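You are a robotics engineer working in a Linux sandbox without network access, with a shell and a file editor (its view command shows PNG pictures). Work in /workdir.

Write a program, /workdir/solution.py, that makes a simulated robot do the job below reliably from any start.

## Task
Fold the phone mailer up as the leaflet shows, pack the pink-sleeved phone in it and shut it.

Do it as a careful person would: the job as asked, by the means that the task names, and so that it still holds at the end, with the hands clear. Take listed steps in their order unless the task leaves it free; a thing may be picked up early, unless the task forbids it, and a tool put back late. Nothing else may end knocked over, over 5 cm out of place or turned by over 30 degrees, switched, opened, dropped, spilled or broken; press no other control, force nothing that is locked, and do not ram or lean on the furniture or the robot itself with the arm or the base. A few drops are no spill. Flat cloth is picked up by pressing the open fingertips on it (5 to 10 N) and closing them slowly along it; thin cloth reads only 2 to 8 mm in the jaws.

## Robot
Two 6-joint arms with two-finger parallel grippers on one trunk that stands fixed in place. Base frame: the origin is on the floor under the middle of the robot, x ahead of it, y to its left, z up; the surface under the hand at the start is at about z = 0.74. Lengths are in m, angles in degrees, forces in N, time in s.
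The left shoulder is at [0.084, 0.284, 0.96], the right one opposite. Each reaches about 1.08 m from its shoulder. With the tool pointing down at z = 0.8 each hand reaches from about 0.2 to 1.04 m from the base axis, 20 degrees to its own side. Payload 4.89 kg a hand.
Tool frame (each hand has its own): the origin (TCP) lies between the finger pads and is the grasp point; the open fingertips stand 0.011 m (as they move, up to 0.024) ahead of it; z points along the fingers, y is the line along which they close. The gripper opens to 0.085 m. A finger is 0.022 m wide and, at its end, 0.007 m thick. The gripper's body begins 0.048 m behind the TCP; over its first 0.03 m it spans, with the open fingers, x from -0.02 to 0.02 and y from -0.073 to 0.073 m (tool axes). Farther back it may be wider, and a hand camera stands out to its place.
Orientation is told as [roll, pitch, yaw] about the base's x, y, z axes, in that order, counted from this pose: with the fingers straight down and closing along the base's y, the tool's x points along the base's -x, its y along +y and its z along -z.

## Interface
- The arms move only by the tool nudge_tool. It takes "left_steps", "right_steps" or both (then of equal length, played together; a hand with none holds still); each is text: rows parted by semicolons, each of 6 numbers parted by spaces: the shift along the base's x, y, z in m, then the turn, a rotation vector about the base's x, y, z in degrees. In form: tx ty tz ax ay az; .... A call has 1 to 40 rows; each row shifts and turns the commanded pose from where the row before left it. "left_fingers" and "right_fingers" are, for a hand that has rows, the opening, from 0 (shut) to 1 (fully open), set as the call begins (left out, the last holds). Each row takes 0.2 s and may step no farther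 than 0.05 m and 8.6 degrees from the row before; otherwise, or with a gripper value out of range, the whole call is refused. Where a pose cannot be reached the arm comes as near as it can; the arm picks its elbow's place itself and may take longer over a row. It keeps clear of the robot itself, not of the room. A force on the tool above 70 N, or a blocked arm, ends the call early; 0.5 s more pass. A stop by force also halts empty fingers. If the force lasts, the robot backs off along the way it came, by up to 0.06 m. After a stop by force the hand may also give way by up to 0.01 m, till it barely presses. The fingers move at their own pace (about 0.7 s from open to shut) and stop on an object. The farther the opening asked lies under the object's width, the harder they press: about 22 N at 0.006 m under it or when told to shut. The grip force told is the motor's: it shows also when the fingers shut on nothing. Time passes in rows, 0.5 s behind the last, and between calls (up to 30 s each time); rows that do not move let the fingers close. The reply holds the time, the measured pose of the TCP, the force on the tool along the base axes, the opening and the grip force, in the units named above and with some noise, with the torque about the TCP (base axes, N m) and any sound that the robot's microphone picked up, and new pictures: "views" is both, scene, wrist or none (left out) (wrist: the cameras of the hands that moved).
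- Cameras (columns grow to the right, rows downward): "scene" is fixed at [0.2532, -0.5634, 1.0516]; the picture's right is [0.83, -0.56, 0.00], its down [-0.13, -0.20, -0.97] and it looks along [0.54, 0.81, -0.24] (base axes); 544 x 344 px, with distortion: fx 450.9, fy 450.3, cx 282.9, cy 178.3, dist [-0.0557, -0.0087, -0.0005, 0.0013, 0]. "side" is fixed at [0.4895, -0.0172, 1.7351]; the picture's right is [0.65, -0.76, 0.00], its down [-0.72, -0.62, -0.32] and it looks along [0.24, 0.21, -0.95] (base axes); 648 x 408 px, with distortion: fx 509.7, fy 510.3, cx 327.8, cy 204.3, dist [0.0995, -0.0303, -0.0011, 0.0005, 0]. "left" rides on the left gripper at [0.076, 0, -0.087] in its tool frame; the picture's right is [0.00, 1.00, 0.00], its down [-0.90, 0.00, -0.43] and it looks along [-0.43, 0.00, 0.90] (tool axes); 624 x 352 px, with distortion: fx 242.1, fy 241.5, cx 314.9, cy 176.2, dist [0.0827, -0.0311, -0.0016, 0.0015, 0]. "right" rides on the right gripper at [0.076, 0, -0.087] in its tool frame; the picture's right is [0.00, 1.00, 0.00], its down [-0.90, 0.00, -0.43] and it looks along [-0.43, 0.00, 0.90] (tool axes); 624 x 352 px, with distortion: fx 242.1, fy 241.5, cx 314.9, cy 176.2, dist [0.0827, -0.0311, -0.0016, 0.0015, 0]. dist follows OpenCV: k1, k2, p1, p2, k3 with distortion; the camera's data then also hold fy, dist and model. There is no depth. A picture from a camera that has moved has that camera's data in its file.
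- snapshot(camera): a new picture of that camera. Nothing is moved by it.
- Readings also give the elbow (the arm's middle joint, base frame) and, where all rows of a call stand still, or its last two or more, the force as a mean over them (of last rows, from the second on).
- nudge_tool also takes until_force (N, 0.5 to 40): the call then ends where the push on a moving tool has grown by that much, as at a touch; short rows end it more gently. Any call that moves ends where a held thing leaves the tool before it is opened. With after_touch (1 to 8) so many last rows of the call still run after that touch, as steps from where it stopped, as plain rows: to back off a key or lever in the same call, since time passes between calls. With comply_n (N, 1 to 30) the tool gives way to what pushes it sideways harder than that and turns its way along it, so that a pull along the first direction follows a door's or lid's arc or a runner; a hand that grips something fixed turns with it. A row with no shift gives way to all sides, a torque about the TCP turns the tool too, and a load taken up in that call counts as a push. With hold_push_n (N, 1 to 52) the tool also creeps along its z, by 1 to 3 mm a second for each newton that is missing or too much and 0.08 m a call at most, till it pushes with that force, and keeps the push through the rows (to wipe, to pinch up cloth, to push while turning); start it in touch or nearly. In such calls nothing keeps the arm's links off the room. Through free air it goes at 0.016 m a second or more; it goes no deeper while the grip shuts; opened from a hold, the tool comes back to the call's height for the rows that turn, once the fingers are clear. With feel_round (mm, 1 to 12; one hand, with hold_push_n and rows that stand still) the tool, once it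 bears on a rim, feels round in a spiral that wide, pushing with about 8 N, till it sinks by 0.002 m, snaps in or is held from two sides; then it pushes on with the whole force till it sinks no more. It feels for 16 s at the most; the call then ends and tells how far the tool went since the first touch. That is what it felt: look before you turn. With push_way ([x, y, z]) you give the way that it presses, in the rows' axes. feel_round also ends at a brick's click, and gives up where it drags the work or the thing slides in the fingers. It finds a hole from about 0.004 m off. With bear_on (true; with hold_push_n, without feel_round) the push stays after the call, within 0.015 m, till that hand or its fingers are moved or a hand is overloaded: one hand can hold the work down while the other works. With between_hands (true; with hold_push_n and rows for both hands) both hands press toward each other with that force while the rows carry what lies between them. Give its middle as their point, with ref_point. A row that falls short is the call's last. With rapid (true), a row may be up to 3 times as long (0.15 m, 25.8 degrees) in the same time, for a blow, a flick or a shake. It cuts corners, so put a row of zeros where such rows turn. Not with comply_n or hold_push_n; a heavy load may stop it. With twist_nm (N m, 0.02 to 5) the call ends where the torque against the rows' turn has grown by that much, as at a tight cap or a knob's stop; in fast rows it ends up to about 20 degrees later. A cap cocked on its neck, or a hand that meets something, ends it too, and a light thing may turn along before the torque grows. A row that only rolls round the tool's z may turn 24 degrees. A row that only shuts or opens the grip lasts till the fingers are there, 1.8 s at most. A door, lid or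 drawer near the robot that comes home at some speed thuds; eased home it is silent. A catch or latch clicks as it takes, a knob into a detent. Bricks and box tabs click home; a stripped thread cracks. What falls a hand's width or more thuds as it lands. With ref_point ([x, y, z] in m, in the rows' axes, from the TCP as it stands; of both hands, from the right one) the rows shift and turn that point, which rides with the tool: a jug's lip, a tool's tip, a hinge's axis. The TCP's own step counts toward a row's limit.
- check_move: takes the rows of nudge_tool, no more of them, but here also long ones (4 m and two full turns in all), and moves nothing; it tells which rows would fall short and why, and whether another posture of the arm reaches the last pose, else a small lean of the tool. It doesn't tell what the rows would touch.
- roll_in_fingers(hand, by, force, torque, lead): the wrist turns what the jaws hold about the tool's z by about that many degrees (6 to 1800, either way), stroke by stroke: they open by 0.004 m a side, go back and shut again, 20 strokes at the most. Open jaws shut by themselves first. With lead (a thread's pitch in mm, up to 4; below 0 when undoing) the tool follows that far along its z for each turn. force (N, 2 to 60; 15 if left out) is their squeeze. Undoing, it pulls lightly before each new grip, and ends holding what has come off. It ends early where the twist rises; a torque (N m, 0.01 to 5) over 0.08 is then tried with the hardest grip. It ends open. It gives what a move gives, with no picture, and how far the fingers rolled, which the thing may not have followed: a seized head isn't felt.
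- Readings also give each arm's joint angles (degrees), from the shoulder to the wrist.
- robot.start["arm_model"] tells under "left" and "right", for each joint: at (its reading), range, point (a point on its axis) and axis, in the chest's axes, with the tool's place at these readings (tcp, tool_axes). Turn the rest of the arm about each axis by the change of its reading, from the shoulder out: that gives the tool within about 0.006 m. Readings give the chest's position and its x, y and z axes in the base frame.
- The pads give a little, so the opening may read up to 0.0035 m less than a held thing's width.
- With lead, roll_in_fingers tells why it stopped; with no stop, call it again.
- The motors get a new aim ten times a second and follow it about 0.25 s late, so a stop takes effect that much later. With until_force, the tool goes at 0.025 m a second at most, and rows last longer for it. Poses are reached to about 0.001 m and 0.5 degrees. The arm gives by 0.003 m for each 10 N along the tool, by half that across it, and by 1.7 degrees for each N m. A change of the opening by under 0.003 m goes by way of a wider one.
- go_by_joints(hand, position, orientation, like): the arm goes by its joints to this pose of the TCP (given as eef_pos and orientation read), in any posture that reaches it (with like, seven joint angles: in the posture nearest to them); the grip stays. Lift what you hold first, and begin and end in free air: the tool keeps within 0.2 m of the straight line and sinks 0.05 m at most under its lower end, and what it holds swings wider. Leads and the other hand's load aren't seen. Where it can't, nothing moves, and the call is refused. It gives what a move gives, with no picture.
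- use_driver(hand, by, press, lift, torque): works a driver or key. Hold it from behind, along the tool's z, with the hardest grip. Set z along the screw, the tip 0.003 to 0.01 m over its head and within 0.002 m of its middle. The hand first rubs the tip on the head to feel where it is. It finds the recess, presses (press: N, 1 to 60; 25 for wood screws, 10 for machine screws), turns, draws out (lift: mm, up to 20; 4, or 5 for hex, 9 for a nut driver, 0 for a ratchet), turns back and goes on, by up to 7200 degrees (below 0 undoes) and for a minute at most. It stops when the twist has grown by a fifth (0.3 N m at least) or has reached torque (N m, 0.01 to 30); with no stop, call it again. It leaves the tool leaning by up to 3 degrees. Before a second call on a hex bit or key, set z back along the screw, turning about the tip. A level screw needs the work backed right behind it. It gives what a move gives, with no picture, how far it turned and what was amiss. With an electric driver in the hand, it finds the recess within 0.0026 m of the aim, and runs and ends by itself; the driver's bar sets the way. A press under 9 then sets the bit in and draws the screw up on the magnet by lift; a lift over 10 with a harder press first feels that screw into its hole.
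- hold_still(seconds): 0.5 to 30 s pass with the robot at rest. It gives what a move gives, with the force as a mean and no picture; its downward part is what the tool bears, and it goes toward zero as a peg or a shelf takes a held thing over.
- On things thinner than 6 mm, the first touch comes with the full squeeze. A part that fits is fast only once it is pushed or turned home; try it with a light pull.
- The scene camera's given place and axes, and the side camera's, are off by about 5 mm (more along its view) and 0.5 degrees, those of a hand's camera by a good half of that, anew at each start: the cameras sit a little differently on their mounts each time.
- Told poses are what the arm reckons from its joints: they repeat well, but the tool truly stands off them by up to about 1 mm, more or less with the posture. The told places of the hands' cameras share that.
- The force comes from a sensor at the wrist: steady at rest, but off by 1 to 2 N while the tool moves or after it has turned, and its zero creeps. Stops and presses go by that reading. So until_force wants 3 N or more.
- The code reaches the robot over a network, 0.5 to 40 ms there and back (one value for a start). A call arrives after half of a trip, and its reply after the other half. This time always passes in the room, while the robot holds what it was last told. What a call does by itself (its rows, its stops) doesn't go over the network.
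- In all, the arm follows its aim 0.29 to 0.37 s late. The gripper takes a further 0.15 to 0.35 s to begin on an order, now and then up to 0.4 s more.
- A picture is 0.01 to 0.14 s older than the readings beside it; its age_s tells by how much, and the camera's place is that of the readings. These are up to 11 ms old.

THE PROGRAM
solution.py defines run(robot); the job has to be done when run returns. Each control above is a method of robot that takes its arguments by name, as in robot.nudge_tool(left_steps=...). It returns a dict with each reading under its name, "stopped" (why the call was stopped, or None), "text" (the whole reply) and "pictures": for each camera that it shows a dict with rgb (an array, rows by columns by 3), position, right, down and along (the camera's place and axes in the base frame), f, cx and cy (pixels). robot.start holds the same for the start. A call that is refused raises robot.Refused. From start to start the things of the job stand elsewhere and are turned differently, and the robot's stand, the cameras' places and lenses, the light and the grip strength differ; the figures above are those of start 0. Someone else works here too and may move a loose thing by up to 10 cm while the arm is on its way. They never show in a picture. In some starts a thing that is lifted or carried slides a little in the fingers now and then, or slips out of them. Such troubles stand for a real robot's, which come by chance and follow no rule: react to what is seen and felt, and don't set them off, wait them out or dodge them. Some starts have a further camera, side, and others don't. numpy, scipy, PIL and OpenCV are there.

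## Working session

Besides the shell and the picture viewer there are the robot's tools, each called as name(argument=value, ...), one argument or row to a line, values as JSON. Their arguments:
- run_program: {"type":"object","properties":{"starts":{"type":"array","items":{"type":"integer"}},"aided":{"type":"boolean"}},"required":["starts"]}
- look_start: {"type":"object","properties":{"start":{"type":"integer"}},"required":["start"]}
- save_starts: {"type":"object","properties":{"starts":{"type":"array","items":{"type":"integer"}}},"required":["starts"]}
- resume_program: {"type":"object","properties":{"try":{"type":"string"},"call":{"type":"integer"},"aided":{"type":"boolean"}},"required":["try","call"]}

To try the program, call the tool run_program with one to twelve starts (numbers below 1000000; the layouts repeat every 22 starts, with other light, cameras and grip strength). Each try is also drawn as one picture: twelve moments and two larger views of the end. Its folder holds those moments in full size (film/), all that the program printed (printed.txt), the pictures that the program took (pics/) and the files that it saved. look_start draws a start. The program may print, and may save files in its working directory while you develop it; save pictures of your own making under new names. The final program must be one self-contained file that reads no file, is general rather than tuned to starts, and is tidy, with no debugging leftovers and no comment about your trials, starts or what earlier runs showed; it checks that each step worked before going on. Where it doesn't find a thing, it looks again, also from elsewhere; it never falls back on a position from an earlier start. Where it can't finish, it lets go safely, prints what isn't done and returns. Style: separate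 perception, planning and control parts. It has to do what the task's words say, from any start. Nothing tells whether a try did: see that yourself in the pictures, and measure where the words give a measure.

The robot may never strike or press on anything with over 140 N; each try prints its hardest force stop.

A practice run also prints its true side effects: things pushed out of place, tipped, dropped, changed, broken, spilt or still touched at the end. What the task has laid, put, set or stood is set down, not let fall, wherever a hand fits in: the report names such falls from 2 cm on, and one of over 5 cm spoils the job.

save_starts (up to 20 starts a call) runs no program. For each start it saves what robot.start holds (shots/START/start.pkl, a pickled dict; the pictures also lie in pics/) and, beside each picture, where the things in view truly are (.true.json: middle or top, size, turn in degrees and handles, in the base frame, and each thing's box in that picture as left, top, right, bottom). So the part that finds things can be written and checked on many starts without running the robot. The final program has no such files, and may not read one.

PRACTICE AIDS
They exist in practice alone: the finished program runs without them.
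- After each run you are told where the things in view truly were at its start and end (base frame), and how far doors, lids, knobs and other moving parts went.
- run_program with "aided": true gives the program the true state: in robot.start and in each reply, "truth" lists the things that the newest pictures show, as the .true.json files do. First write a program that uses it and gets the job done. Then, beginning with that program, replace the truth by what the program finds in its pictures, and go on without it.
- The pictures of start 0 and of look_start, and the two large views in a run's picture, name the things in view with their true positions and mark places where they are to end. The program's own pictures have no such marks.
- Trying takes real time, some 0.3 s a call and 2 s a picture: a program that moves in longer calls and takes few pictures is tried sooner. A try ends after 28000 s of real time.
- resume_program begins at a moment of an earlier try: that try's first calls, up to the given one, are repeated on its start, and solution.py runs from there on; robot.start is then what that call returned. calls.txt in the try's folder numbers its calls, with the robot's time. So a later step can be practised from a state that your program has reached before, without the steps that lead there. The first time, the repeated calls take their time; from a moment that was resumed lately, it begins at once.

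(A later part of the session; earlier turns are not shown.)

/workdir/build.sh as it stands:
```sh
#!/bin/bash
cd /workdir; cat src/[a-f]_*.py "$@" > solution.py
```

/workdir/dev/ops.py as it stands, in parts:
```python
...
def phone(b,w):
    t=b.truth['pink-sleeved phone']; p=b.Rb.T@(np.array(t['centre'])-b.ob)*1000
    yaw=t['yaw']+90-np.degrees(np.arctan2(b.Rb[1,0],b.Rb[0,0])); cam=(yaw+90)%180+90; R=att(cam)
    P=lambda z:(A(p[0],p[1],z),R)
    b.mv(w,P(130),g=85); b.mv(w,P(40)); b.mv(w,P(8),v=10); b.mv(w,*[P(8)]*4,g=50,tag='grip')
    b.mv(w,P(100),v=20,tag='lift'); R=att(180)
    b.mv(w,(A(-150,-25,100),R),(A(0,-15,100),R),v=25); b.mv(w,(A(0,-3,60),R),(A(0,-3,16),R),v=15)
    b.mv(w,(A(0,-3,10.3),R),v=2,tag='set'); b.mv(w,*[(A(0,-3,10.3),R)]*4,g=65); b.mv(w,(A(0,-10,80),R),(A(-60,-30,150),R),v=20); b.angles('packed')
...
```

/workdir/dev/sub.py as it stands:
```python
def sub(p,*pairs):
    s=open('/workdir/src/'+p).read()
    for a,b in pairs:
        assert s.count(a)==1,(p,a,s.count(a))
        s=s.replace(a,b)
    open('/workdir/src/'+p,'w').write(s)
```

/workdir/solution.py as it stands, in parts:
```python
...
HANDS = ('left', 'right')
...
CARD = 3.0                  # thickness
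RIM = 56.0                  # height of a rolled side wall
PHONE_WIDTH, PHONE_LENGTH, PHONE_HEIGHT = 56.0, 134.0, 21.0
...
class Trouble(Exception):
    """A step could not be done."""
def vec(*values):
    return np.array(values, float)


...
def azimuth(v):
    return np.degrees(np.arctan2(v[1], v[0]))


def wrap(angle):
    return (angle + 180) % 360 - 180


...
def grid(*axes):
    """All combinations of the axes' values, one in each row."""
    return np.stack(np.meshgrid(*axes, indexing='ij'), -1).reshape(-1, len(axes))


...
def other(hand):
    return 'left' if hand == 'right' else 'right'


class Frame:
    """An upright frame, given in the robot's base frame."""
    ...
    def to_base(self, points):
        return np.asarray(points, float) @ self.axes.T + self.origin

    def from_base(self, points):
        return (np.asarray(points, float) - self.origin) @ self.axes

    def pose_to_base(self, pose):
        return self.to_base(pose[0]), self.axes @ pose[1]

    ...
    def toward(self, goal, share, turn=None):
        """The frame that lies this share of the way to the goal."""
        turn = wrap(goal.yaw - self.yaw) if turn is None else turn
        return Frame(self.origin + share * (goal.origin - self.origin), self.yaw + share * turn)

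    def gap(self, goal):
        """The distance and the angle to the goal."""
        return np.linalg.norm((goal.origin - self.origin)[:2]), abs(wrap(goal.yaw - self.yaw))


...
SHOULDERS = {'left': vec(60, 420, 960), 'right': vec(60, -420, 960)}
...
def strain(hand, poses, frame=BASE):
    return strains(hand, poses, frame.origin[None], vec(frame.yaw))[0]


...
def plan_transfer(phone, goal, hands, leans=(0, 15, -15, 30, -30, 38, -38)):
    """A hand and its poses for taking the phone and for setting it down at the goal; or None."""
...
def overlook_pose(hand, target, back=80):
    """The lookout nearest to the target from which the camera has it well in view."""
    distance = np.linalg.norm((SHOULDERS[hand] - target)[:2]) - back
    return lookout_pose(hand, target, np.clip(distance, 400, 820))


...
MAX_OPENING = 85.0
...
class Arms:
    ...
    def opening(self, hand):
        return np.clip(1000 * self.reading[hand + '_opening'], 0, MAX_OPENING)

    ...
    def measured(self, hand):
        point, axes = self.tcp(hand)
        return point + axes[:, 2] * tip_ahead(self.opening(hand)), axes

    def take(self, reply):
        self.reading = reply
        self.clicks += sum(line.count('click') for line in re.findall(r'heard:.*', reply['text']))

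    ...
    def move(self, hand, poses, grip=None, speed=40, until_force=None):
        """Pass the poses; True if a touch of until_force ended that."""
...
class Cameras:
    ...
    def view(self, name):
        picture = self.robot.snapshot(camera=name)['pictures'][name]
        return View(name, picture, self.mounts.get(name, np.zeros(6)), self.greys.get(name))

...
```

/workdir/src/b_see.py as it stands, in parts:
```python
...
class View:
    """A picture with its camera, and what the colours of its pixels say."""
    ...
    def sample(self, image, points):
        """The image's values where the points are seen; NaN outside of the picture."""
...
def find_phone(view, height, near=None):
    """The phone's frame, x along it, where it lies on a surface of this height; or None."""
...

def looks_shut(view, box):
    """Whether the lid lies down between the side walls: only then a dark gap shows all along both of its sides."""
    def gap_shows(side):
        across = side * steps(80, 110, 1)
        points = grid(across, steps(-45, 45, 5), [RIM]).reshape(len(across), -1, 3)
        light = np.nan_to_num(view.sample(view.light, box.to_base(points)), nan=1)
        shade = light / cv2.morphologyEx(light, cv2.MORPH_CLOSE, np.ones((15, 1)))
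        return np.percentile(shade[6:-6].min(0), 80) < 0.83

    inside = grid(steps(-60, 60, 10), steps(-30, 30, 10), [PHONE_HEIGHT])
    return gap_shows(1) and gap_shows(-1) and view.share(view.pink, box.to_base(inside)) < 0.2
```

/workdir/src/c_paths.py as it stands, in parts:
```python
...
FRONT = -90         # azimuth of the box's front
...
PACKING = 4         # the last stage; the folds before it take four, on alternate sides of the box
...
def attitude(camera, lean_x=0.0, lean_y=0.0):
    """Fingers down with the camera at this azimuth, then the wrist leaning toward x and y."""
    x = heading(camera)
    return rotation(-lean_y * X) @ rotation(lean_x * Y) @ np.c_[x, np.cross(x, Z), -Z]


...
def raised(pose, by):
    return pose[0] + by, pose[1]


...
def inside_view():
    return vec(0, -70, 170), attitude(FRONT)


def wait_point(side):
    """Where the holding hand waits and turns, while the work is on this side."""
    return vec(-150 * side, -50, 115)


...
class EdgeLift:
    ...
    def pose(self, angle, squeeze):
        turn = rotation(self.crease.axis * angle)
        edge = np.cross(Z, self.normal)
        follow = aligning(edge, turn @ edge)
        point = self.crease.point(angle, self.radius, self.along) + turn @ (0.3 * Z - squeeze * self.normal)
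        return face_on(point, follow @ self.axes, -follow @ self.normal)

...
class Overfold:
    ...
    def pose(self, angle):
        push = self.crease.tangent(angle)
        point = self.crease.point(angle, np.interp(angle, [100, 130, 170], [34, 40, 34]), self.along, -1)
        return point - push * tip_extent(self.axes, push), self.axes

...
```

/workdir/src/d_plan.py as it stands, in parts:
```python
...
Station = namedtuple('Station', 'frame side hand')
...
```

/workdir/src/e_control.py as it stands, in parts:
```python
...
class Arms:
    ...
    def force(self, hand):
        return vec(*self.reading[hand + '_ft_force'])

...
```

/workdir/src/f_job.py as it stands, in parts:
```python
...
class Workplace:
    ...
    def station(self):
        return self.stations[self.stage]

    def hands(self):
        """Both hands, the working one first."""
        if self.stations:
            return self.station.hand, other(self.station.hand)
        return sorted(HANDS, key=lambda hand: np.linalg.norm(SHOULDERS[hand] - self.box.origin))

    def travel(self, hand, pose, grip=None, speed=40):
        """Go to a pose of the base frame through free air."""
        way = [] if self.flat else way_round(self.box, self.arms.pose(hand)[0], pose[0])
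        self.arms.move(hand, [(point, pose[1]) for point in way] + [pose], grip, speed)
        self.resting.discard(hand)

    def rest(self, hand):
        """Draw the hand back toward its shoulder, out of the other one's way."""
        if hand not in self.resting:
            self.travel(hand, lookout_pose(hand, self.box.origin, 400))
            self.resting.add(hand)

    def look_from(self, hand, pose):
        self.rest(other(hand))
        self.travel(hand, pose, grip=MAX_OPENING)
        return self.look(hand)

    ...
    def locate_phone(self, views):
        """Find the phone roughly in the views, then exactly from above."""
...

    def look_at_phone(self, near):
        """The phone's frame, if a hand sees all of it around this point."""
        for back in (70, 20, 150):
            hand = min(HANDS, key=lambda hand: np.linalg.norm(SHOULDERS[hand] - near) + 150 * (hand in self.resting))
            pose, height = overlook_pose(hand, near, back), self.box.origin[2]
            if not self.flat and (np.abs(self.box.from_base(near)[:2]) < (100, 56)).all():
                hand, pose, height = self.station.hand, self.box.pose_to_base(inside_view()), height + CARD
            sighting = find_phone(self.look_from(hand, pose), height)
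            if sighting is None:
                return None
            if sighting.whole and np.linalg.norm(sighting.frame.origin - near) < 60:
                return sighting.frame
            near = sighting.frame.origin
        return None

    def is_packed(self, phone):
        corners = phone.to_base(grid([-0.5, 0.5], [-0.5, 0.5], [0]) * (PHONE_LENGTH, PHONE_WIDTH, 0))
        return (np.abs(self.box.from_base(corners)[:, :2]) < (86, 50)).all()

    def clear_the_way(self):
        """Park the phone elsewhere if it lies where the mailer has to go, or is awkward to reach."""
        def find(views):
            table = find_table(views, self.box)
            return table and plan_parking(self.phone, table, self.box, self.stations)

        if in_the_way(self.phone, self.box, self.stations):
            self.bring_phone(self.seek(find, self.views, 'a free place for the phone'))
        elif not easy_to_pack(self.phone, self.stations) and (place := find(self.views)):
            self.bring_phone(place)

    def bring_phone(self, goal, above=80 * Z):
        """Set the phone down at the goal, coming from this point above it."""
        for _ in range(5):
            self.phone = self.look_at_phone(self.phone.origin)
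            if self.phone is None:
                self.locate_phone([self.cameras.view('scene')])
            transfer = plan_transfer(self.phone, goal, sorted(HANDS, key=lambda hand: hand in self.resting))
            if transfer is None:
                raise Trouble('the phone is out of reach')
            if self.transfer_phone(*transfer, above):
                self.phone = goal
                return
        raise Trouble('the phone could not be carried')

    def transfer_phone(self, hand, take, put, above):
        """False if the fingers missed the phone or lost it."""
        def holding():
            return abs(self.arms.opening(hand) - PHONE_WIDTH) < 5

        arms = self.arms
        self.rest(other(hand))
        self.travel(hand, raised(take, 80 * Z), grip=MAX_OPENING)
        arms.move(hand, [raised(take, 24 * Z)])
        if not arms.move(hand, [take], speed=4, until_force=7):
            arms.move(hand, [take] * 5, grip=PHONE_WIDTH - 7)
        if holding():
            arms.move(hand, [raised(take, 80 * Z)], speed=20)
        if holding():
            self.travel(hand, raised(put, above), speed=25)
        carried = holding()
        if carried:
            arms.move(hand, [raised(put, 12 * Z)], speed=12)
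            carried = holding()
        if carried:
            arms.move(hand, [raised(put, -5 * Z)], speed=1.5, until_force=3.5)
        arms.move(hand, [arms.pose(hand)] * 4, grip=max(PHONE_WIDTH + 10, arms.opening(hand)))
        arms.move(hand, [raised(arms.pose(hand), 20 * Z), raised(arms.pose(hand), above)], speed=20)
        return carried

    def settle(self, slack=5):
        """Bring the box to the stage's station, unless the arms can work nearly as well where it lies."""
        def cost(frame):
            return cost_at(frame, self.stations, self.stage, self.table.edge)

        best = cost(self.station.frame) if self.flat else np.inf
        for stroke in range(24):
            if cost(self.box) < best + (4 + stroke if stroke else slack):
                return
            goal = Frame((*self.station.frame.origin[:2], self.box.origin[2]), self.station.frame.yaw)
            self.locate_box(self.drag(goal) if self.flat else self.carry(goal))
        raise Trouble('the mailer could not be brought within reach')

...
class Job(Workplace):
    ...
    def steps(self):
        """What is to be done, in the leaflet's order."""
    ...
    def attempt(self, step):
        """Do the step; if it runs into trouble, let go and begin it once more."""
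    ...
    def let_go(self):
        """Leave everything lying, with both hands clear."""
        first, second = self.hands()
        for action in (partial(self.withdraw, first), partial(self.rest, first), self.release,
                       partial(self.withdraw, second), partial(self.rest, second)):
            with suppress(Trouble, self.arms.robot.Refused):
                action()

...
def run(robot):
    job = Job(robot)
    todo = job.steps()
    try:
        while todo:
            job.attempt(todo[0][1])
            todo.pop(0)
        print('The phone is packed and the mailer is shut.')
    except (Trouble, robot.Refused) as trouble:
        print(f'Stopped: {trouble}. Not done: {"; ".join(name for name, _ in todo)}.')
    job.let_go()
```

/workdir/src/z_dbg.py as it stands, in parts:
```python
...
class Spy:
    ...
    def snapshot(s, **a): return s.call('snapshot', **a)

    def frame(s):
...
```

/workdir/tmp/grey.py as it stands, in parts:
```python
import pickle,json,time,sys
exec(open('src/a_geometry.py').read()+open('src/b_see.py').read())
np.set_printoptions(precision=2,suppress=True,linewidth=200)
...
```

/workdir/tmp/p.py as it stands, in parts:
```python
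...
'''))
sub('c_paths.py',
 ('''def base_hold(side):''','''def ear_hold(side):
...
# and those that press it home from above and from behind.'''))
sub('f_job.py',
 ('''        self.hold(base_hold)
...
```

View /workdir/tmp/h.png

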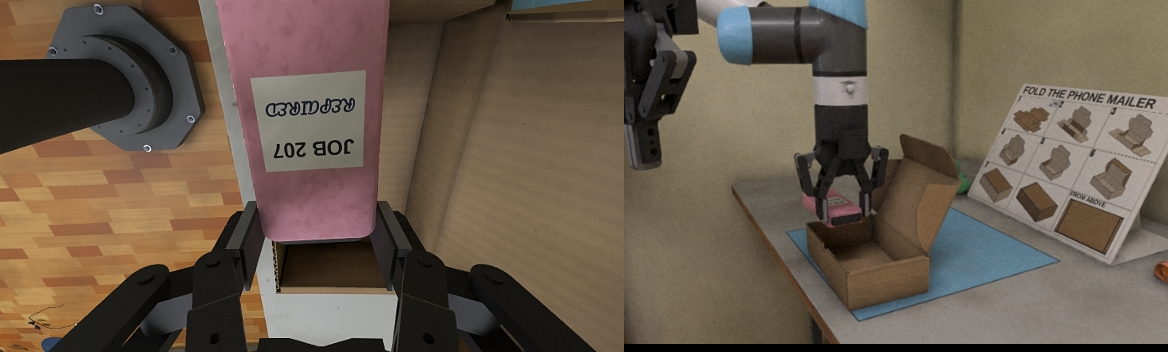

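```bash
cd /workdir && cp -r src tmp/src_057 && python3 - <<'E'
import sys; sys.path.insert(0,'dev')
from sub import sub
sub('b_see.py', ('''def looks_shut(view, box):''', '''def find_leaning_phone(views, near, table_height):
    """The frame of a phone that may lean on the box, at the height at which two views agree; or None."""
    pairs = [[find_phone(view, table_height + height, near) for view in views] for height in steps(0, RIM + 8, 2)]
    pairs = [(a.frame, b.frame) for a, b in filter(all, pairs) if a.whole or b.whole]
    if not pairs:
        return None
    first, second = min(pairs, key=lambda pair: pair[0].gap(pair[1])[0])
    return first.toward(second, 0.5, wrap(2 * (second.yaw - first.yaw)) / 2) if first.gap(second)[0] < 10 else None


def phone_offset(view, planned):
    """How far along x the held phone is from its planned frame, in which the camera is on the side of +x.

    The end under the camera tells that best, whatever the phone's tilt; the other one serves if it is out of view.
    """
    along = steps(-150, 150, 1)
    points = grid(along, steps(-45, 45, 1), [PHONE_HEIGHT - 2]).reshape(len(along), -1, 3)
    pink = view.sample(view.pink, planned.to_base(points))
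    patches = cv2.connectedComponentsWithStats((pink > 0.5).astype(np.uint8))[2][1:]
    _, first, _, length, area = max(patches, key=lambda patch: patch[-1], default=[0] * 5)
    if area < 500:
        return 0
    if np.isfinite(pink[first + length:, pink.shape[1] // 2]).sum() > 3:
        return along[first + length - 1] - PHONE_LENGTH / 2
    return along[first] + PHONE_LENGTH / 2


def looks_shut(view, box):'''))
sub('c_paths.py', ('''def wait_point(side):''', '''def stereo_views(x):
    """Two views from above the box, to the left and right of this x."""
    return [(vec(x + aside, -25, 205), attitude(FRONT)) for aside in (-55, 55)]


def wait_point(side):'''))
import re
s=open('src/f_job.py').read()
a=s.index('    def look_at_phone(self, near):'); b=s.index('    def is_packed(self, phone):')
s=s[:a]+'''    def look_at_phone(self, near):
        """The phone's frame, if a hand sees all of it around this point."""
        for back in (70, 20, 150):
            if not self.flat and (np.abs(self.box.from_base(near)[:2]) < (140, 95)).all():
                return self.look_into_box()
            hand = min(HANDS, key=lambda hand: np.linalg.norm(SHOULDERS[hand] - near) + 150 * (hand in self.resting))
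            sighting = find_phone(self.look_from(hand, overlook_pose(hand, near, back)), self.box.origin[2])
            if sighting is None:
                return None
            if sighting.whole and np.linalg.norm(sighting.frame.origin - near) < 60 and not self.at_box(sighting.frame.origin):
                return sighting.frame
            near = sighting.frame.origin
        return None

    def look_into_box(self):
        """The phone's frame where it lies in the box or leans on it; or None."""
        height = self.box.origin[2]
        sighting = find_phone(self.look_from(self.station.hand, self.box.pose_to_base(inside_view())), height + CARD)
        if sighting is None:
            return None
        if sighting.whole and self.is_packed(sighting.frame):
            return sighting.frame
        near = sighting.frame.origin
        poses = list(map(self.box.pose_to_base, stereo_views(np.clip(self.box.from_base(near)[0], -40, 40))))
        hand = min(self.hands(), key=lambda hand: strain(hand, poses))
        return find_leaning_phone([self.look_from(hand, pose) for pose in poses], near, height)

    def at_box(self, point):
        return not self.flat and (np.abs(self.box.from_base(point)[:2]) < (140, 95)).all()

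'''+s[b:]
s=s.replace('''            if not self.flat and (np.abs(self.box.from_base(near)[:2]) < (140, 95)).all():
                return self.look_into_box()''','''            if self.at_box(near):
                return self.look_into_box()''')
s=s.replace('''            if sighting.whole and np.linalg.norm(sighting.frame.origin - near) < 60 and not self.at_box(sighting.frame.origin):
                return sighting.frame
            near = sighting.frame.origin
''','''            distance, near = np.linalg.norm(sighting.frame.origin - near), sighting.frame.origin
            if sighting.whole and distance < 60 and not self.at_box(near):
                return sighting.frame
''')
a=s.index('    def bring_phone(self, goal'); b=s.index('    def settle(self')
s=s[:a]+'''    def bring_phone(self, goal, above=80 * Z):
        """Set the phone down at the goal, coming from this point above it."""
        for _ in range(6):
            if phone := self.look_at_phone(self.phone.origin):
                self.phone = phone
            else:
                self.locate_phone([self.cameras.view('scene')])
            transfer = plan_transfer(self.phone, goal, sorted(HANDS, key=lambda hand: hand in self.resting))
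            if transfer is None:
                raise Trouble('the phone is out of reach')
            if self.transfer_phone(*transfer, above):
                self.phone = goal
                return
        raise Trouble('the phone could not be carried')

    def transfer_phone(self, hand, take, put, above):
        """False if the fingers missed the phone, lost it, or had it too near its end and put it back."""
        arms = self.arms
        self.rest(other(hand))
        self.travel(hand, raised(take, 80 * Z), grip=MAX_OPENING)
        arms.move(hand, [raised(take, 24 * Z)])
        if not arms.move(hand, [take], speed=4, until_force=7):
            arms.move(hand, [take] * 5, grip=PHONE_WIDTH - 7)
        if self.holds_phone(hand):
            arms.move(hand, [raised(take, 80 * Z)], speed=20)
        if not self.holds_phone(hand) or np.linalg.norm(self.slip(hand, take)) > 30:
            self.set_phone_down(hand, take, 80 * Z)
            return False
        self.travel(hand, raised(put, above), speed=25)
        if self.holds_phone(hand):
            put = raised(put, -self.slip(hand, take))
            arms.move(hand, [raised(put, above)], speed=12)
        return self.set_phone_down(hand, put, above)

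    def holds_phone(self, hand):
        return abs(self.arms.opening(hand) - PHONE_WIDTH) < 5

    def slip(self, hand, take):
        """The shift of the held phone from where the grasp was to have it."""
        point, axes = self.arms.measured(hand)
        planned = Frame(point + axes @ take[1].T @ (self.phone.origin - take[0]), azimuth(axes[:, 0]))
        return phone_offset(self.cameras.view(hand), planned) * planned.axes[:, 0]

    def set_phone_down(self, hand, pose, above):
        """Lower the phone till it bears, let go and withdraw; False if it was not in the fingers to the end."""
        arms = self.arms
        if self.holds_phone(hand):
            arms.move(hand, [raised(pose, 12 * Z)], speed=12)
        held = self.holds_phone(hand)
        if held:
            arms.move(hand, [raised(pose, -5 * Z)], speed=1.5, until_force=3.5)
        arms.move(hand, [arms.pose(hand)] * 4, grip=max(PHONE_WIDTH + 10, arms.opening(hand)))
        arms.move(hand, [raised(arms.pose(hand), 20 * Z), raised(arms.pose(hand), above)], speed=20)
        return held

'''+s[b:]
open('src/f_job.py','w').write(s)
sub('f_job.py', ('''        return (np.abs(self.box.from_base(corners)[:, :2]) < (86, 50)).all()''','''        return (np.abs(self.box.from_base(corners)) < (86, 50, 14)).all()'''),
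 ('''    except (Trouble, robot.Refused) as trouble:
        print(f'Stopped''','''    except Exception as trouble:
        print(f'Stopped'''))
E
./build.sh && python3 - <<'E'
import pickle, json, numpy as np, sys
from PIL import Image
import solution as S
from solution import *
pic,(p,ax),tr=pickle.load(open('runs/059_start230/a.pkl','rb'))
def load(n):
    j=json.load(open(f'runs/058_start230/pics/{n}.json')); j['rgb']=np.array(Image.open(f'runs/058_start230/pics/{n}.png').convert('RGB')); return j
v=View('left',load('047_left'),np.zeros(6)); print(v.grey); 
v=View('right',load('070_right'),np.zeros(6)); print(v.grey)
v0=View('left',load('395_left'),np.zeros(6)); print(v0.grey)
v=View('left',pic,np.zeros(6),v0.grey)
print(phone_offset(v,Frame(p-8*Z,azimuth(ax[:,0]))))
for name,(x,y,yaw) in dict(a224=(616,367,63),a226=(582,-387,-96),a228=(654,-416,-87),a231=(665,-389,-86),a241=(655,-338,110),a221=(678,-31,-87)).items():
    b=Frame((x,y,740),yaw)
    print(name,[[round(float(strain(h,[b.pose_to_base(q) for q in stereo_views(xx)])),1) for h in HANDS] for xx in (-40,0,40)])
E
cp tmp/good_057.py solution.py
```

```text
[0.085 0.075]
[0.095 0.025]
[0.065 0.065]
63.0
a224 [[1.2, inf], [0.0, inf], [0.0, inf]]
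a226 [[inf, 0.0], [inf, 0.0], [inf, 0.0]]
a228 [[inf, 0.0], [inf, 0.0], [inf, 0.0]]
a231 [[inf, 0.0], [inf, 0.0], [inf, 0.0]]
a241 [[inf, 3.0], [inf, 6.6], [inf, 11.8]]
a221 [[0.0, 0.0], [0.0, 0.0], [0.0, 0.0]]
```

```bash
cd /workdir && cat > tmp/z2.py <<'E'


# ---------------------------------------------------------------- practice only
np.set_printoptions(precision=1, suppress=True, linewidth=200)
def fm(v): return '(' + ' '.join('%.1f' % x for x in v) + ')'
class Dbg(Job):
    blind = False; bias = []
    def settle(s, slack=5): pass
    def tell(s, tag):
        rep = s.arms.robot.snapshot(camera='scene')
        t = {t['name']: t for t in rep['truth']}
        m = t['phone mailer']; b = Frame((*1000 * vec(*m['centre'][:2]), 740), m['yaw']); p = t.get('pink-sleeved phone')
        print(tag, 't=%.0f' % rep['time_s'], 'box', fm([*b.origin[:2], b.yaw]), 'phone', p and (fm(b.from_base(1000 * vec(*p['centre']))), 'yaw %.0f' % ((p['yaw'] - b.yaw) % 180 - 90), 'tilt', p.get('tilt')))
    def slip(s, hand, take):
        if s.blind: return 0 * X
        v = super().slip(hand, take); print('   slip', fm(v @ s.box.axes)); return v
    def look_into_box(s):
        f = super().look_into_box()
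        print('   into box', f and (fm(s.box.from_base(f.origin)), '%.0f' % ((f.yaw - s.box.yaw + 90) % 180 - 90))); return f
    def transfer_phone(s, hand, take, put, above):
        if s.bias and not s.blind:
            d = s.bias.pop(0) * s.phone.axes[:, 0]; take = raised(take, d); s.phone = Frame(s.phone.origin + d, s.phone.yaw)
        ok = super().transfer_phone(hand, take, put, above); s.tell('   transfer %s %s' % (hand, ok)); return ok
    def misplace(s, x, y, yaw):
        s.blind = True
        s.bring_phone(Frame(s.box.to_base(vec(x, y, CARD)), s.box.yaw + yaw), s.box.axes @ vec(0, -25 * (y > -20), 80))
        s.blind = False

def run(robot):
    job = Dbg(robot); arms = job.arms
    job.box = Frame((665, -13, 740), -93); job.flat = False; job.rolled = [1, -1]; job.stage = PACKING
    job.stations = [Station(job.box, -1, 'left')] * 5; job.resting = {'right'}
    job.cameras.greys.update(left=vec(0.075, 0.07), right=vec(0.09, 0.03))
    arms.grip['left'] = 49
    p, ax = arms.measured('left'); take = (p, ax); job.phone = Frame(p - 8 * Z, 0)
    above = job.box.axes @ vec(0, -25, 80)
    put = job.box.to_base(vec(0, -3, CARD + 8)), ax
    put = raised(put, -job.slip('left', take)); arms.move('left', [raised(put, above)], speed=12)
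    print(job.set_phone_down('left', put, above)); job.phone = Frame(job.box.to_base(vec(0, -3, CARD)), job.box.yaw)
    job.tell('S1')
    try:
        for case in ((-52, -3, 0), (58, -3, 12), (10, -45, 50)):
            job.misplace(*case); job.tell('propped %s' % (case,))
            job.phone = Frame(job.box.to_base(vec(0, -3, CARD)), job.box.yaw)
            job.attempt(job.pack_phone); job.tell('packed')
        job.blind = True; job.bring_phone(Frame((740, 320, 740), -20)); job.blind = False
        job.bias = [-45, 20]; job.attempt(job.pack_phone); job.tell('packed after bias')
        job.attempt(job.shut_lid); job.tell('shut')
    except Trouble as t:
        print('TROUBLE', t)
    job.let_go()
E
./build.sh tmp/z2.py
```

```text
(no output)
```

resume_program(
  try="058_start230",
  call=368,
  aided=true,
)

```text
start 230: the program crashed; ended at 782 s after 7 calls; force stops 0; side effects: none; picture: runs/060_start230/film.png
truly, at the start (base frame, m): phone mailer middle [0.745, 0.048, 0.741], turned -83.0 degrees; pink-sleeved phone middle [0.76, 0.317, 0.75], turned -111.0 degrees; phone mailer inside top [0.749, 0.048, 0.743], turned -83.0 degrees; phone mailer right front ear middle [0.678, -0.088, 0.741], turned to -0.0 degrees (shut 90.0, open 0.0); phone mailer right inner wall middle [0.769, -0.14, 0.741], turned to 0.0 degrees (shut 90.0, open 0.0); phone mailer right wall top middle [0.765, -0.111, 0.741], turned to 0.0 degrees (shut 90.0, open 0.0); phone mailer right outer wall middle [0.762, -0.081, 0.741], turned to -0.0 degrees (shut 90.0, open 0.0); phone mailer front wall middle [0.661, 0.037, 0.741], turned to 0.0 degrees (shut 90.0, open 0.0); phone mailer right back ear middle [0.845, -0.067, 0.741], turned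 to 0.0 degrees (shut 90.0, open 0.0); phone mailer left inner wall middle [0.722, 0.235, 0.741], turned to 0.0 degrees (shut 90.0, open 0.0); phone mailer left wall top middle [0.725, 0.206, 0.741], turned to 0.0 degrees (shut 90.0, open 0.0); phone mailer back wall middle [0.83, 0.059, 0.741], turned to -0.0 degrees (shut 90.0, open 0.0); phone mailer left front ear middle [0.646, 0.162, 0.741], turned to -0.0 degrees (shut 90.0, open 0.0); phone mailer left outer wall middle [0.729, 0.177, 0.741], turned to -0.0 degrees (shut 90.0, open 0.0); phone mailer right lid wing middle [0.929, -0.041, 0.741], turned to 0.0 degrees (shut 90.0, open 0.0); phone mailer left back ear middle [0.813, 0.183, 0.741], turned to 0.0 degrees (shut 90.0, open 0.0)
truly, at the end (base frame, m): phone mailer middle [0.664, -0.013, 0.741], turned -94.0 degrees; pink-sleeved phone middle [0.658, -0.022, 0.753], turned -180.0 degrees; phone mailer inside top [0.668, -0.014, 0.743], turned -94.0 degrees; phone mailer right wall top middle [0.658, -0.114, 0.795], turned to 87.1 degrees (shut 90.0, open 0.0); phone mailer right inner wall middle [0.658, -0.11, 0.769], turned to 92.1 degrees (shut 90.0, open 0.0); phone mailer right front ear middle [0.625, -0.111, 0.767], turned to 89.5 degrees (shut 90.0, open 0.0); phone mailer right outer wall middle [0.658, -0.117, 0.768], turned to 89.4 degrees (shut 90.0, open 0.0); phone mailer right lid wing middle [0.734, -0.106, 0.855], turned to 101.1 degrees (shut 90.0, open 0.0); phone mailer front wall middle [0.605, -0.01, 0.768], turned to 89.7 degrees (shut 90.0, open 0.0); phone mailer lid middle [0.755, -0.019, 0.845], turned to -22.4 degrees (shut 90.0, open 0.0); phone mailer back wall middle [0.726, -0.017, 0.768], turned to 84.3 degrees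 (shut 90.0, open 0.0); phone mailer tuck flap middle [0.775, -0.02, 0.918], turned to 44.9 degrees (shut 90.0, open 0.0); phone mailer left wall top middle [0.67, 0.087, 0.795], turned to 88.6 degrees (shut 90.0, open 0.0); phone mailer left inner wall middle [0.67, 0.083, 0.769], turned to 90.6 degrees (shut 90.0, open 0.0); phone mailer left lid wing middle [0.745, 0.07, 0.855], turned to 101.1 degrees (shut 90.0, open 0.0); phone mailer left outer wall middle [0.67, 0.09, 0.768], turned to 89.4 degrees (shut 90.0, open 0.0)
truly, parts that move: phone mailer right front ear turns from 90 (shut) to 0 (open) degrees: -0 at the start, -0 to 89.5 on the way, 89.5 at the end; phone mailer right inner wall turns from 90 (shut) to 0 (open) degrees: 0 at the start, 0 to 92.1 on the way, 92.1 at the end; phone mailer right wall top turns from 90 (shut) to 0 (open) degrees: 0 at the start, 0 to 87.1 on the way, 87.1 at the end; phone mailer right outer wall turns from 90 (shut) to 0 (open) degrees: -0 at the start, -0 to 89.4 on the way, 89.4 at the end; phone mailer front wall turns from 90 (shut) to 0 (open) degrees: 0 at the start, 0 to 89.8 on the way, 89.7 at the end; phone mailer right back ear turns from 90 (shut) to 0 (open) degrees: 0 at the start, 0 to 0 on the way, 0 at the end; phone mailer left inner wall turns from 90 (shut) to 0 (open) degrees: 0 at the start, 0 to 90.6 on the way, 90.6 at the end; phone mailer left wall top turns from 90 (shut) to 0 (open) degrees: 0 at the start, 0 to 88.6 on the way, 88.6 at the end
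   slip (-63.0 -0.1 0.0)
True
Traceback (most recent call last):
  File "solution.py", line 1956, in run
    job.tell('S1')
    ~~~~~~~~^^^^^^
  File "solution.py", line 1929, in tell
    print(tag, 't=%.0f' % rep['time_s'], 'box', fm([*b.origin[:2], b.yaw]), 'phone', p and (fm(b.from_base(1000 * vec(*p['centre']))), 'yaw %.0f' % ((p['yaw'] - b.yaw) % 180 - 90), 'tilt', p.get('tilt')))
                          ~~~^^^^^^^^^^
KeyError: 'time_s'
```

```bash
cd /workdir && sed -i "s/rep\['time_s'\]/s.arms.reading['time_s']/" tmp/z2.py && ./build.sh tmp/z2.py
```

```text
(no output)
```

resume_program(
  try="058_start230",
  call=368,
  aided=true,
)

```text
start 230: the program ran to its end; ended at 796 s after 14 calls; force stops 1, the hardest at 70 N; side effects: none; picture: runs/061_start230/film.png
truly, at the start (base frame, m): phone mailer middle [0.745, 0.048, 0.741], turned -83.0 degrees; pink-sleeved phone middle [0.76, 0.317, 0.75], turned -111.0 degrees; phone mailer inside top [0.749, 0.048, 0.743], turned -83.0 degrees; phone mailer right front ear middle [0.678, -0.088, 0.741], turned to -0.0 degrees (shut 90.0, open 0.0); phone mailer right inner wall middle [0.769, -0.14, 0.741], turned to 0.0 degrees (shut 90.0, open 0.0); phone mailer right wall top middle [0.765, -0.111, 0.741], turned to 0.0 degrees (shut 90.0, open 0.0); phone mailer right outer wall middle [0.762, -0.081, 0.741], turned to -0.0 degrees (shut 90.0, open 0.0); phone mailer front wall middle [0.661, 0.037, 0.741], turned to 0.0 degrees (shut 90.0, open 0.0); phone mailer right back ear middle [0.845, -0.067, 0.741], turned to 0.0 degrees (shut 90.0, open 0.0); phone mailer left inner wall middle [0.722, 0.235, 0.741], turned to 0.0 degrees (shut 90.0, open 0.0); phone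 mailer left wall top middle [0.725, 0.206, 0.741], turned to 0.0 degrees (shut 90.0, open 0.0); phone mailer back wall middle [0.83, 0.059, 0.741], turned to -0.0 degrees (shut 90.0, open 0.0); phone mailer left front ear middle [0.646, 0.162, 0.741], turned to -0.0 degrees (shut 90.0, open 0.0); phone mailer left outer wall middle [0.729, 0.177, 0.741], turned to -0.0 degrees (shut 90.0, open 0.0); phone mailer right lid wing middle [0.929, -0.041, 0.741], turned to 0.0 degrees (shut 90.0, open 0.0); phone mailer left back ear middle [0.813, 0.183, 0.741], turned to 0.0 degrees (shut 90.0, open 0.0)
truly, at the end (base frame, m): phone mailer middle [0.664, -0.013, 0.741], turned -94.0 degrees; pink-sleeved phone middle [0.658, -0.022, 0.753], turned -180.0 degrees; phone mailer inside top [0.668, -0.014, 0.743], turned -94.0 degrees; phone mailer right wall top middle [0.658, -0.114, 0.795], turned to 87.1 degrees (shut 90.0, open 0.0); phone mailer left wall top middle [0.67, 0.087, 0.795], turned to 88.6 degrees (shut 90.0, open 0.0); phone mailer right outer wall middle [0.658, -0.117, 0.768], turned to 89.4 degrees (shut 90.0, open 0.0); phone mailer right inner wall middle [0.658, -0.11, 0.769], turned to 92.1 degrees (shut 90.0, open 0.0); phone mailer front wall middle [0.605, -0.01, 0.768], turned to 90.4 degrees (shut 90.0, open 0.0); phone mailer left outer wall middle [0.67, 0.09, 0.768], turned to 89.4 degrees (shut 90.0, open 0.0); phone mailer left inner wall middle [0.67, 0.083, 0.769], turned to 90.6 degrees (shut 90.0, open 0.0); phone mailer right lid wing middle [0.734, -0.106, 0.855], turned to 101.1 degrees (shut 90.0, open 0.0); phone mailer left lid wing middle [0.745, 0.07, 0.855], turned to 101.1 degrees (shut 90.0, open 0.0); phone mailer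 left back ear middle [0.706, 0.084, 0.769], turned to 89.5 degrees (shut 90.0, open 0.0); phone mailer tuck flap middle [0.776, -0.02, 0.917], turned to 44.9 degrees (shut 90.0, open 0.0); phone mailer lid middle [0.755, -0.019, 0.845], turned to -22.4 degrees (shut 90.0, open 0.0); phone mailer back wall middle [0.726, -0.017, 0.768], turned to 84.3 degrees (shut 90.0, open 0.0)
truly, parts that move: phone mailer right front ear turns from 90 (shut) to 0 (open) degrees: -0 at the start, -0 to 89.5 on the way, 89.5 at the end; phone mailer right inner wall turns from 90 (shut) to 0 (open) degrees: 0 at the start, 0 to 92.1 on the way, 92.1 at the end; phone mailer right wall top turns from 90 (shut) to 0 (open) degrees: 0 at the start, 0 to 87.1 on the way, 87.1 at the end; phone mailer right outer wall turns from 90 (shut) to 0 (open) degrees: -0 at the start, -0 to 89.4 on the way, 89.4 at the end; phone mailer front wall turns from 90 (shut) to 0 (open) degrees: 0 at the start, 0 to 90.4 on the way, 90.4 at the end; phone mailer right back ear turns from 90 (shut) to 0 (open) degrees: 0 at the start, 0 to 0 on the way, 0 at the end; phone mailer left inner wall turns from 90 (shut) to 0 (open) degrees: 0 at the start, 0 to 90.6 on the way, 90.6 at the end; phone mailer left wall top turns from 90 (shut) to 0 (open) degrees: 0 at the start, 0 to 88.6 on the way, 88.6 at the end
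   slip (-63.0 -0.1 0.0)
True
S1 t=782 box (664.0 -13.0 -94.0) phone ('(9.4 -5.4 13.0)', 'yaw 4', 'tilt', 0)
   into box ('(6.4 -7.7 3.0)', '3')
TROUBLE stopped in row 2 (left hand): the force on the tool passed its limit at 70 N (the readings are from after the stop); the commanded pose is now the measured one
```

```bash
cd /workdir && python3 - <<'E'
import sys; sys.path.insert(0,'dev')
from sub import sub
sub('f_job.py', ('''        self.travel(hand, raised(take, 80 * Z), grip=MAX_OPENING)
        arms.move(hand, [raised(take, 24 * Z)])
''','''        self.travel(hand, raised(take, 80 * Z), grip=PHONE_WIDTH + 16 if self.at_box(take[0]) else MAX_OPENING)
'''))
E
./build.sh tmp/z2.py
```

```text
(no output)
```

resume_program(
  try="058_start230",
  call=368,
  aided=true,
)

```text
start 230: the program ran to its end; ended at 877 s after 57 calls; force stops 0; side effects: none; picture: runs/062_start230/film.png
truly, at the start (base frame, m): phone mailer middle [0.745, 0.048, 0.741], turned -83.0 degrees; pink-sleeved phone middle [0.76, 0.317, 0.75], turned -111.0 degrees; phone mailer inside top [0.749, 0.048, 0.743], turned -83.0 degrees; phone mailer right front ear middle [0.678, -0.088, 0.741], turned to -0.0 degrees (shut 90.0, open 0.0); phone mailer right inner wall middle [0.769, -0.14, 0.741], turned to 0.0 degrees (shut 90.0, open 0.0); phone mailer right wall top middle [0.765, -0.111, 0.741], turned to 0.0 degrees (shut 90.0, open 0.0); phone mailer right outer wall middle [0.762, -0.081, 0.741], turned to -0.0 degrees (shut 90.0, open 0.0); phone mailer front wall middle [0.661, 0.037, 0.741], turned to 0.0 degrees (shut 90.0, open 0.0); phone mailer right back ear middle [0.845, -0.067, 0.741], turned to 0.0 degrees (shut 90.0, open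 0.0); phone mailer left inner wall middle [0.722, 0.235, 0.741], turned to 0.0 degrees (shut 90.0, open 0.0); phone mailer left wall top middle [0.725, 0.206, 0.741], turned to 0.0 degrees (shut 90.0, open 0.0); phone mailer back wall middle [0.83, 0.059, 0.741], turned to -0.0 degrees (shut 90.0, open 0.0); phone mailer left front ear middle [0.646, 0.162, 0.741], turned to -0.0 degrees (shut 90.0, open 0.0); phone mailer left outer wall middle [0.729, 0.177, 0.741], turned to -0.0 degrees (shut 90.0, open 0.0); phone mailer right lid wing middle [0.929, -0.041, 0.741], turned to 0.0 degrees (shut 90.0, open 0.0); phone mailer left back ear middle [0.813, 0.183, 0.741], turned to 0.0 degrees (shut 90.0, open 0.0)
truly, at the end (base frame, m): phone mailer middle [0.665, -0.013, 0.741], turned -93.0 degrees; pink-sleeved phone middle [0.661, -0.022, 0.753], turned 179.0 degrees; phone mailer inside top [0.669, -0.013, 0.743], turned -93.0 degrees; phone mailer right wall top middle [0.66, -0.113, 0.795], turned to 87.1 degrees (shut 90.0, open 0.0); phone mailer left wall top middle [0.67, 0.087, 0.795], turned to 88.6 degrees (shut 90.0, open 0.0); phone mailer right outer wall middle [0.66, -0.117, 0.768], turned to 89.4 degrees (shut 90.0, open 0.0); phone mailer right inner wall middle [0.66, -0.109, 0.769], turned to 92.1 degrees (shut 90.0, open 0.0); phone mailer front wall middle [0.606, -0.01, 0.768], turned to 89.8 degrees (shut 90.0, open 0.0); phone mailer left outer wall middle [0.671, 0.09, 0.768], turned to 89.4 degrees (shut 90.0, open 0.0); phone mailer left inner wall middle [0.67, 0.083, 0.769], turned to 90.6 degrees (shut 90.0, open 0.0); phone mailer right lid wing middle [0.735, -0.105, 0.855], turned to 101.0 degrees (shut 90.0, open 0.0); phone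 mailer left lid wing middle [0.744, 0.071, 0.855], turned to 101.1 degrees (shut 90.0, open 0.0); phone mailer left back ear middle [0.706, 0.085, 0.769], turned to 89.5 degrees (shut 90.0, open 0.0); phone mailer tuck flap middle [0.775, -0.019, 0.918], turned to 44.9 degrees (shut 90.0, open 0.0); phone mailer lid middle [0.756, -0.018, 0.845], turned to -21.7 degrees (shut 90.0, open 0.0); phone mailer back wall middle [0.727, -0.016, 0.768], turned to 84.3 degrees (shut 90.0, open 0.0)
truly, parts that move: phone mailer right front ear turns from 90 (shut) to 0 (open) degrees: -0 at the start, -0 to 89.5 on the way, 89.5 at the end; phone mailer right inner wall turns from 90 (shut) to 0 (open) degrees: 0 at the start, 0 to 92.1 on the way, 92.1 at the end; phone mailer right wall top turns from 90 (shut) to 0 (open) degrees: 0 at the start, 0 to 87.1 on the way, 87.1 at the end; phone mailer right outer wall turns from 90 (shut) to 0 (open) degrees: -0 at the start, -0 to 89.4 on the way, 89.4 at the end; phone mailer front wall turns from 90 (shut) to 0 (open) degrees: 0 at the start, 0 to 89.8 on the way, 89.8 at the end; phone mailer right back ear turns from 90 (shut) to 0 (open) degrees: 0 at the start, 0 to 0 on the way, 0 at the end; phone mailer left inner wall turns from 90 (shut) to 0 (open) degrees: 0 at the start, 0 to 90.6 on the way, 90.6 at the end; phone mailer left wall top turns from 90 (shut) to 0 (open) degrees: 0 at the start, 0 to 88.6 on the way, 88.6 at the end
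   slip (-63.0 -0.1 0.0)
True
S1 t=782 box (665.0 -13.0 -93.0) phone ('(9.2 -3.5 13.0)', 'yaw 2', 'tilt', 0)
   into box ('(5.5 -5.5 3.0)', '1')
   transfer left False t=797 box (665.0 -13.0 -93.0) phone ('(9.2 -3.5 13.0)', 'yaw 2', 'tilt', 0)
   into box ('(5.5 -5.4 3.0)', '2')
   transfer left False t=812 box (665.0 -13.0 -93.0) phone ('(9.2 -3.5 13.0)', 'yaw 2', 'tilt', 0)
   into box ('(5.3 -5.7 3.0)', '3')
   transfer left False t=827 box (665.0 -13.0 -93.0) phone ('(9.2 -3.5 13.0)', 'yaw 2', 'tilt', 0)
   into box ('(5.3 -5.7 3.0)', '3')
   transfer left False t=842 box (665.0 -13.0 -93.0) phone ('(9.2 -3.5 13.0)', 'yaw 2', 'tilt', 0)
   into box ('(6.3 -5.7 3.0)', '3')
   transfer left False t=857 box (665.0 -13.0 -93.0) phone ('(9.2 -3.5 13.0)', 'yaw 2', 'tilt', 0)
   into box ('(5.7 -5.2 3.0)', '2')
   transfer left False t=872 box (665.0 -13.0 -93.0) phone ('(9.2 -3.5 13.0)', 'yaw 2', 'tilt', 0)
TROUBLE the phone could not be carried
```

```bash
cd /workdir && python3 - <<'E'
s=open('tmp/z2.py').read()
a=s.index("    try:\n        for case"); b=s.index("    job.let_go()")
s=s[:a]+'''    for o, y in ((72, -5.5), (72, 0), (66, -5.5), (64, -3.5), (62, -3.5), (66, 0)):
        take = job.box.pose_to_base((vec(9, y, 11), attitude(180)))
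        job.travel('left', raised(take, 60 * Z), grip=o); arms.move('left', [raised(take, 60 * Z)] * 3); z = arms.force('left')
        hit = arms.move('left', [take], speed=4, until_force=7)
        print(o, y, hit, fm(job.box.from_base(arms.measured('left')[0])), fm((arms.force('left') - z) @ job.box.axes), arms.reading['left_wrist_torque'])
        if o == 72 and y < 0: robot.snapshot(camera='scene'); robot.snapshot(camera='left')
        arms.move('left', [raised(take, 60 * Z)], speed=20)
'''+s[b:]
open('tmp/z3.py','w').write(s)
E
./build.sh tmp/z3.py
```

```text
(no output)
```

resume_program(
  try="058_start230",
  call=368,
  aided=true,
)

```text
start 230: the program ran to its end; ended at 834 s after 35 calls; force stops 0; side effects: none; picture: runs/063_start230/film.png
truly, at the start (base frame, m): phone mailer middle [0.745, 0.048, 0.741], turned -83.0 degrees; pink-sleeved phone middle [0.76, 0.317, 0.75], turned -111.0 degrees; phone mailer inside top [0.749, 0.048, 0.743], turned -83.0 degrees; phone mailer right front ear middle [0.678, -0.088, 0.741], turned to -0.0 degrees (shut 90.0, open 0.0); phone mailer right inner wall middle [0.769, -0.14, 0.741], turned to 0.0 degrees (shut 90.0, open 0.0); phone mailer right wall top middle [0.765, -0.111, 0.741], turned to 0.0 degrees (shut 90.0, open 0.0); phone mailer right outer wall middle [0.762, -0.081, 0.741], turned to -0.0 degrees (shut 90.0, open 0.0); phone mailer front wall middle [0.661, 0.037, 0.741], turned to 0.0 degrees (shut 90.0, open 0.0); phone mailer right back ear middle [0.845, -0.067, 0.741], turned to 0.0 degrees (shut 90.0, open 0.0); phone mailer left inner wall middle [0.722, 0.235, 0.741], turned to 0.0 degrees (shut 90.0, open 0.0); phone mailer left wall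 top middle [0.725, 0.206, 0.741], turned to 0.0 degrees (shut 90.0, open 0.0); phone mailer back wall middle [0.83, 0.059, 0.741], turned to -0.0 degrees (shut 90.0, open 0.0); phone mailer left front ear middle [0.646, 0.162, 0.741], turned to -0.0 degrees (shut 90.0, open 0.0); phone mailer left outer wall middle [0.729, 0.177, 0.741], turned to -0.0 degrees (shut 90.0, open 0.0); phone mailer right lid wing middle [0.929, -0.041, 0.741], turned to 0.0 degrees (shut 90.0, open 0.0); phone mailer left back ear middle [0.813, 0.183, 0.741], turned to 0.0 degrees (shut 90.0, open 0.0)
truly, at the end (base frame, m): phone mailer middle [0.664, -0.013, 0.741], turned -94.0 degrees; pink-sleeved phone middle [0.658, -0.022, 0.753], turned -180.0 degrees; phone mailer inside top [0.668, -0.014, 0.743], turned -94.0 degrees; phone mailer right front ear middle [0.625, -0.111, 0.767], turned to 89.5 degrees (shut 90.0, open 0.0); phone mailer right wall top middle [0.658, -0.113, 0.795], turned to 87.1 degrees (shut 90.0, open 0.0); phone mailer right outer wall middle [0.658, -0.117, 0.768], turned to 89.4 degrees (shut 90.0, open 0.0); phone mailer left wall top middle [0.67, 0.087, 0.795], turned to 88.6 degrees (shut 90.0, open 0.0); phone mailer right inner wall middle [0.658, -0.11, 0.769], turned to 92.1 degrees (shut 90.0, open 0.0); phone mailer front wall middle [0.605, -0.01, 0.768], turned to 89.7 degrees (shut 90.0, open 0.0); phone mailer left outer wall middle [0.67, 0.09, 0.768], turned to 89.4 degrees (shut 90.0, open 0.0); phone mailer left inner wall middle [0.67, 0.083, 0.769], turned to 90.6 degrees (shut 90.0, open 0.0); phone mailer right lid wing middle [0.737, -0.106, 0.855], turned to 101.1 degrees (shut 90.0, open 0.0); phone mailer right back ear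 middle [0.693, -0.116, 0.769], turned to 89.5 degrees (shut 90.0, open 0.0); phone mailer left back ear middle [0.706, 0.084, 0.769], turned to 89.5 degrees (shut 90.0, open 0.0); phone mailer left lid wing middle [0.748, 0.07, 0.855], turned to 101.1 degrees (shut 90.0, open 0.0); phone mailer tuck flap middle [0.781, -0.021, 0.915], turned to 44.9 degrees (shut 90.0, open 0.0)
truly, parts that move: phone mailer right front ear turns from 90 (shut) to 0 (open) degrees: -0 at the start, -0 to 89.5 on the way, 89.5 at the end; phone mailer right inner wall turns from 90 (shut) to 0 (open) degrees: 0 at the start, 0 to 92.1 on the way, 92.1 at the end; phone mailer right wall top turns from 90 (shut) to 0 (open) degrees: 0 at the start, 0 to 87.1 on the way, 87.1 at the end; phone mailer right outer wall turns from 90 (shut) to 0 (open) degrees: -0 at the start, -0 to 89.4 on the way, 89.4 at the end; phone mailer front wall turns from 90 (shut) to 0 (open) degrees: 0 at the start, 0 to 89.8 on the way, 89.7 at the end; phone mailer right back ear turns from 90 (shut) to 0 (open) degrees: 0 at the start, 0 to 89.5 on the way, 89.5 at the end; phone mailer left inner wall turns from 90 (shut) to 0 (open) degrees: 0 at the start, 0 to 90.6 on the way, 90.6 at the end; phone mailer left wall top turns from 90 (shut) to 0 (open) degrees: 0 at the start, 0 to 88.6 on the way, 88.6 at the end
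   slip (-63.0 -0.1 0.0)
True
S1 t=782 box (664.0 -13.0 -93.0) phone ('(9.3 -5.5 13.0)', 'yaw 3', 'tilt', 0)
72 -5.5 True (9.3 -4.9 14.2) (-0.2 0.9 0.3) [-0.03, 0.11, 0.0]
72 0 False (9.3 -0.2 13.6) (-0.0 -1.7 4.0) [0.0, -0.17, 0.0]
66 -5.5 False (8.9 -5.7 14.0) (-0.4 -1.2 6.3) [0.02, 0.25, -0.01]
64 -3.5 False (8.6 -3.9 12.8) (-0.4 0.4 3.7) [0.02, 0.17, 0.0]
62 -3.5 False (8.8 -4.0 12.3) (-0.4 -0.2 2.7) [-0.02, 0.11, 0.03]
66 0 True (8.8 -0.3 24.1) (-0.2 0.8 1.5) [-0.02, 0.09, -0.01]
```

```bash
cd /workdir && python3 - <<'E'
import sys; sys.path.insert(0,'dev')
from sub import sub
sub('f_job.py', ('''        if not arms.move(hand, [take], speed=4, until_force=7):
            arms.move(hand, [take] * 5, grip=PHONE_WIDTH - 7)
''','''        arms.move(hand, [take], speed=4, until_force=7)
        if arms.measured(hand)[0][2] < take[0][2] + 6:
            arms.move(hand, [arms.pose(hand)] * 3 + [take] * 3, grip=PHONE_WIDTH - 7)
'''))
E
./build.sh tmp/z2.py
```

```text
(no output)
```

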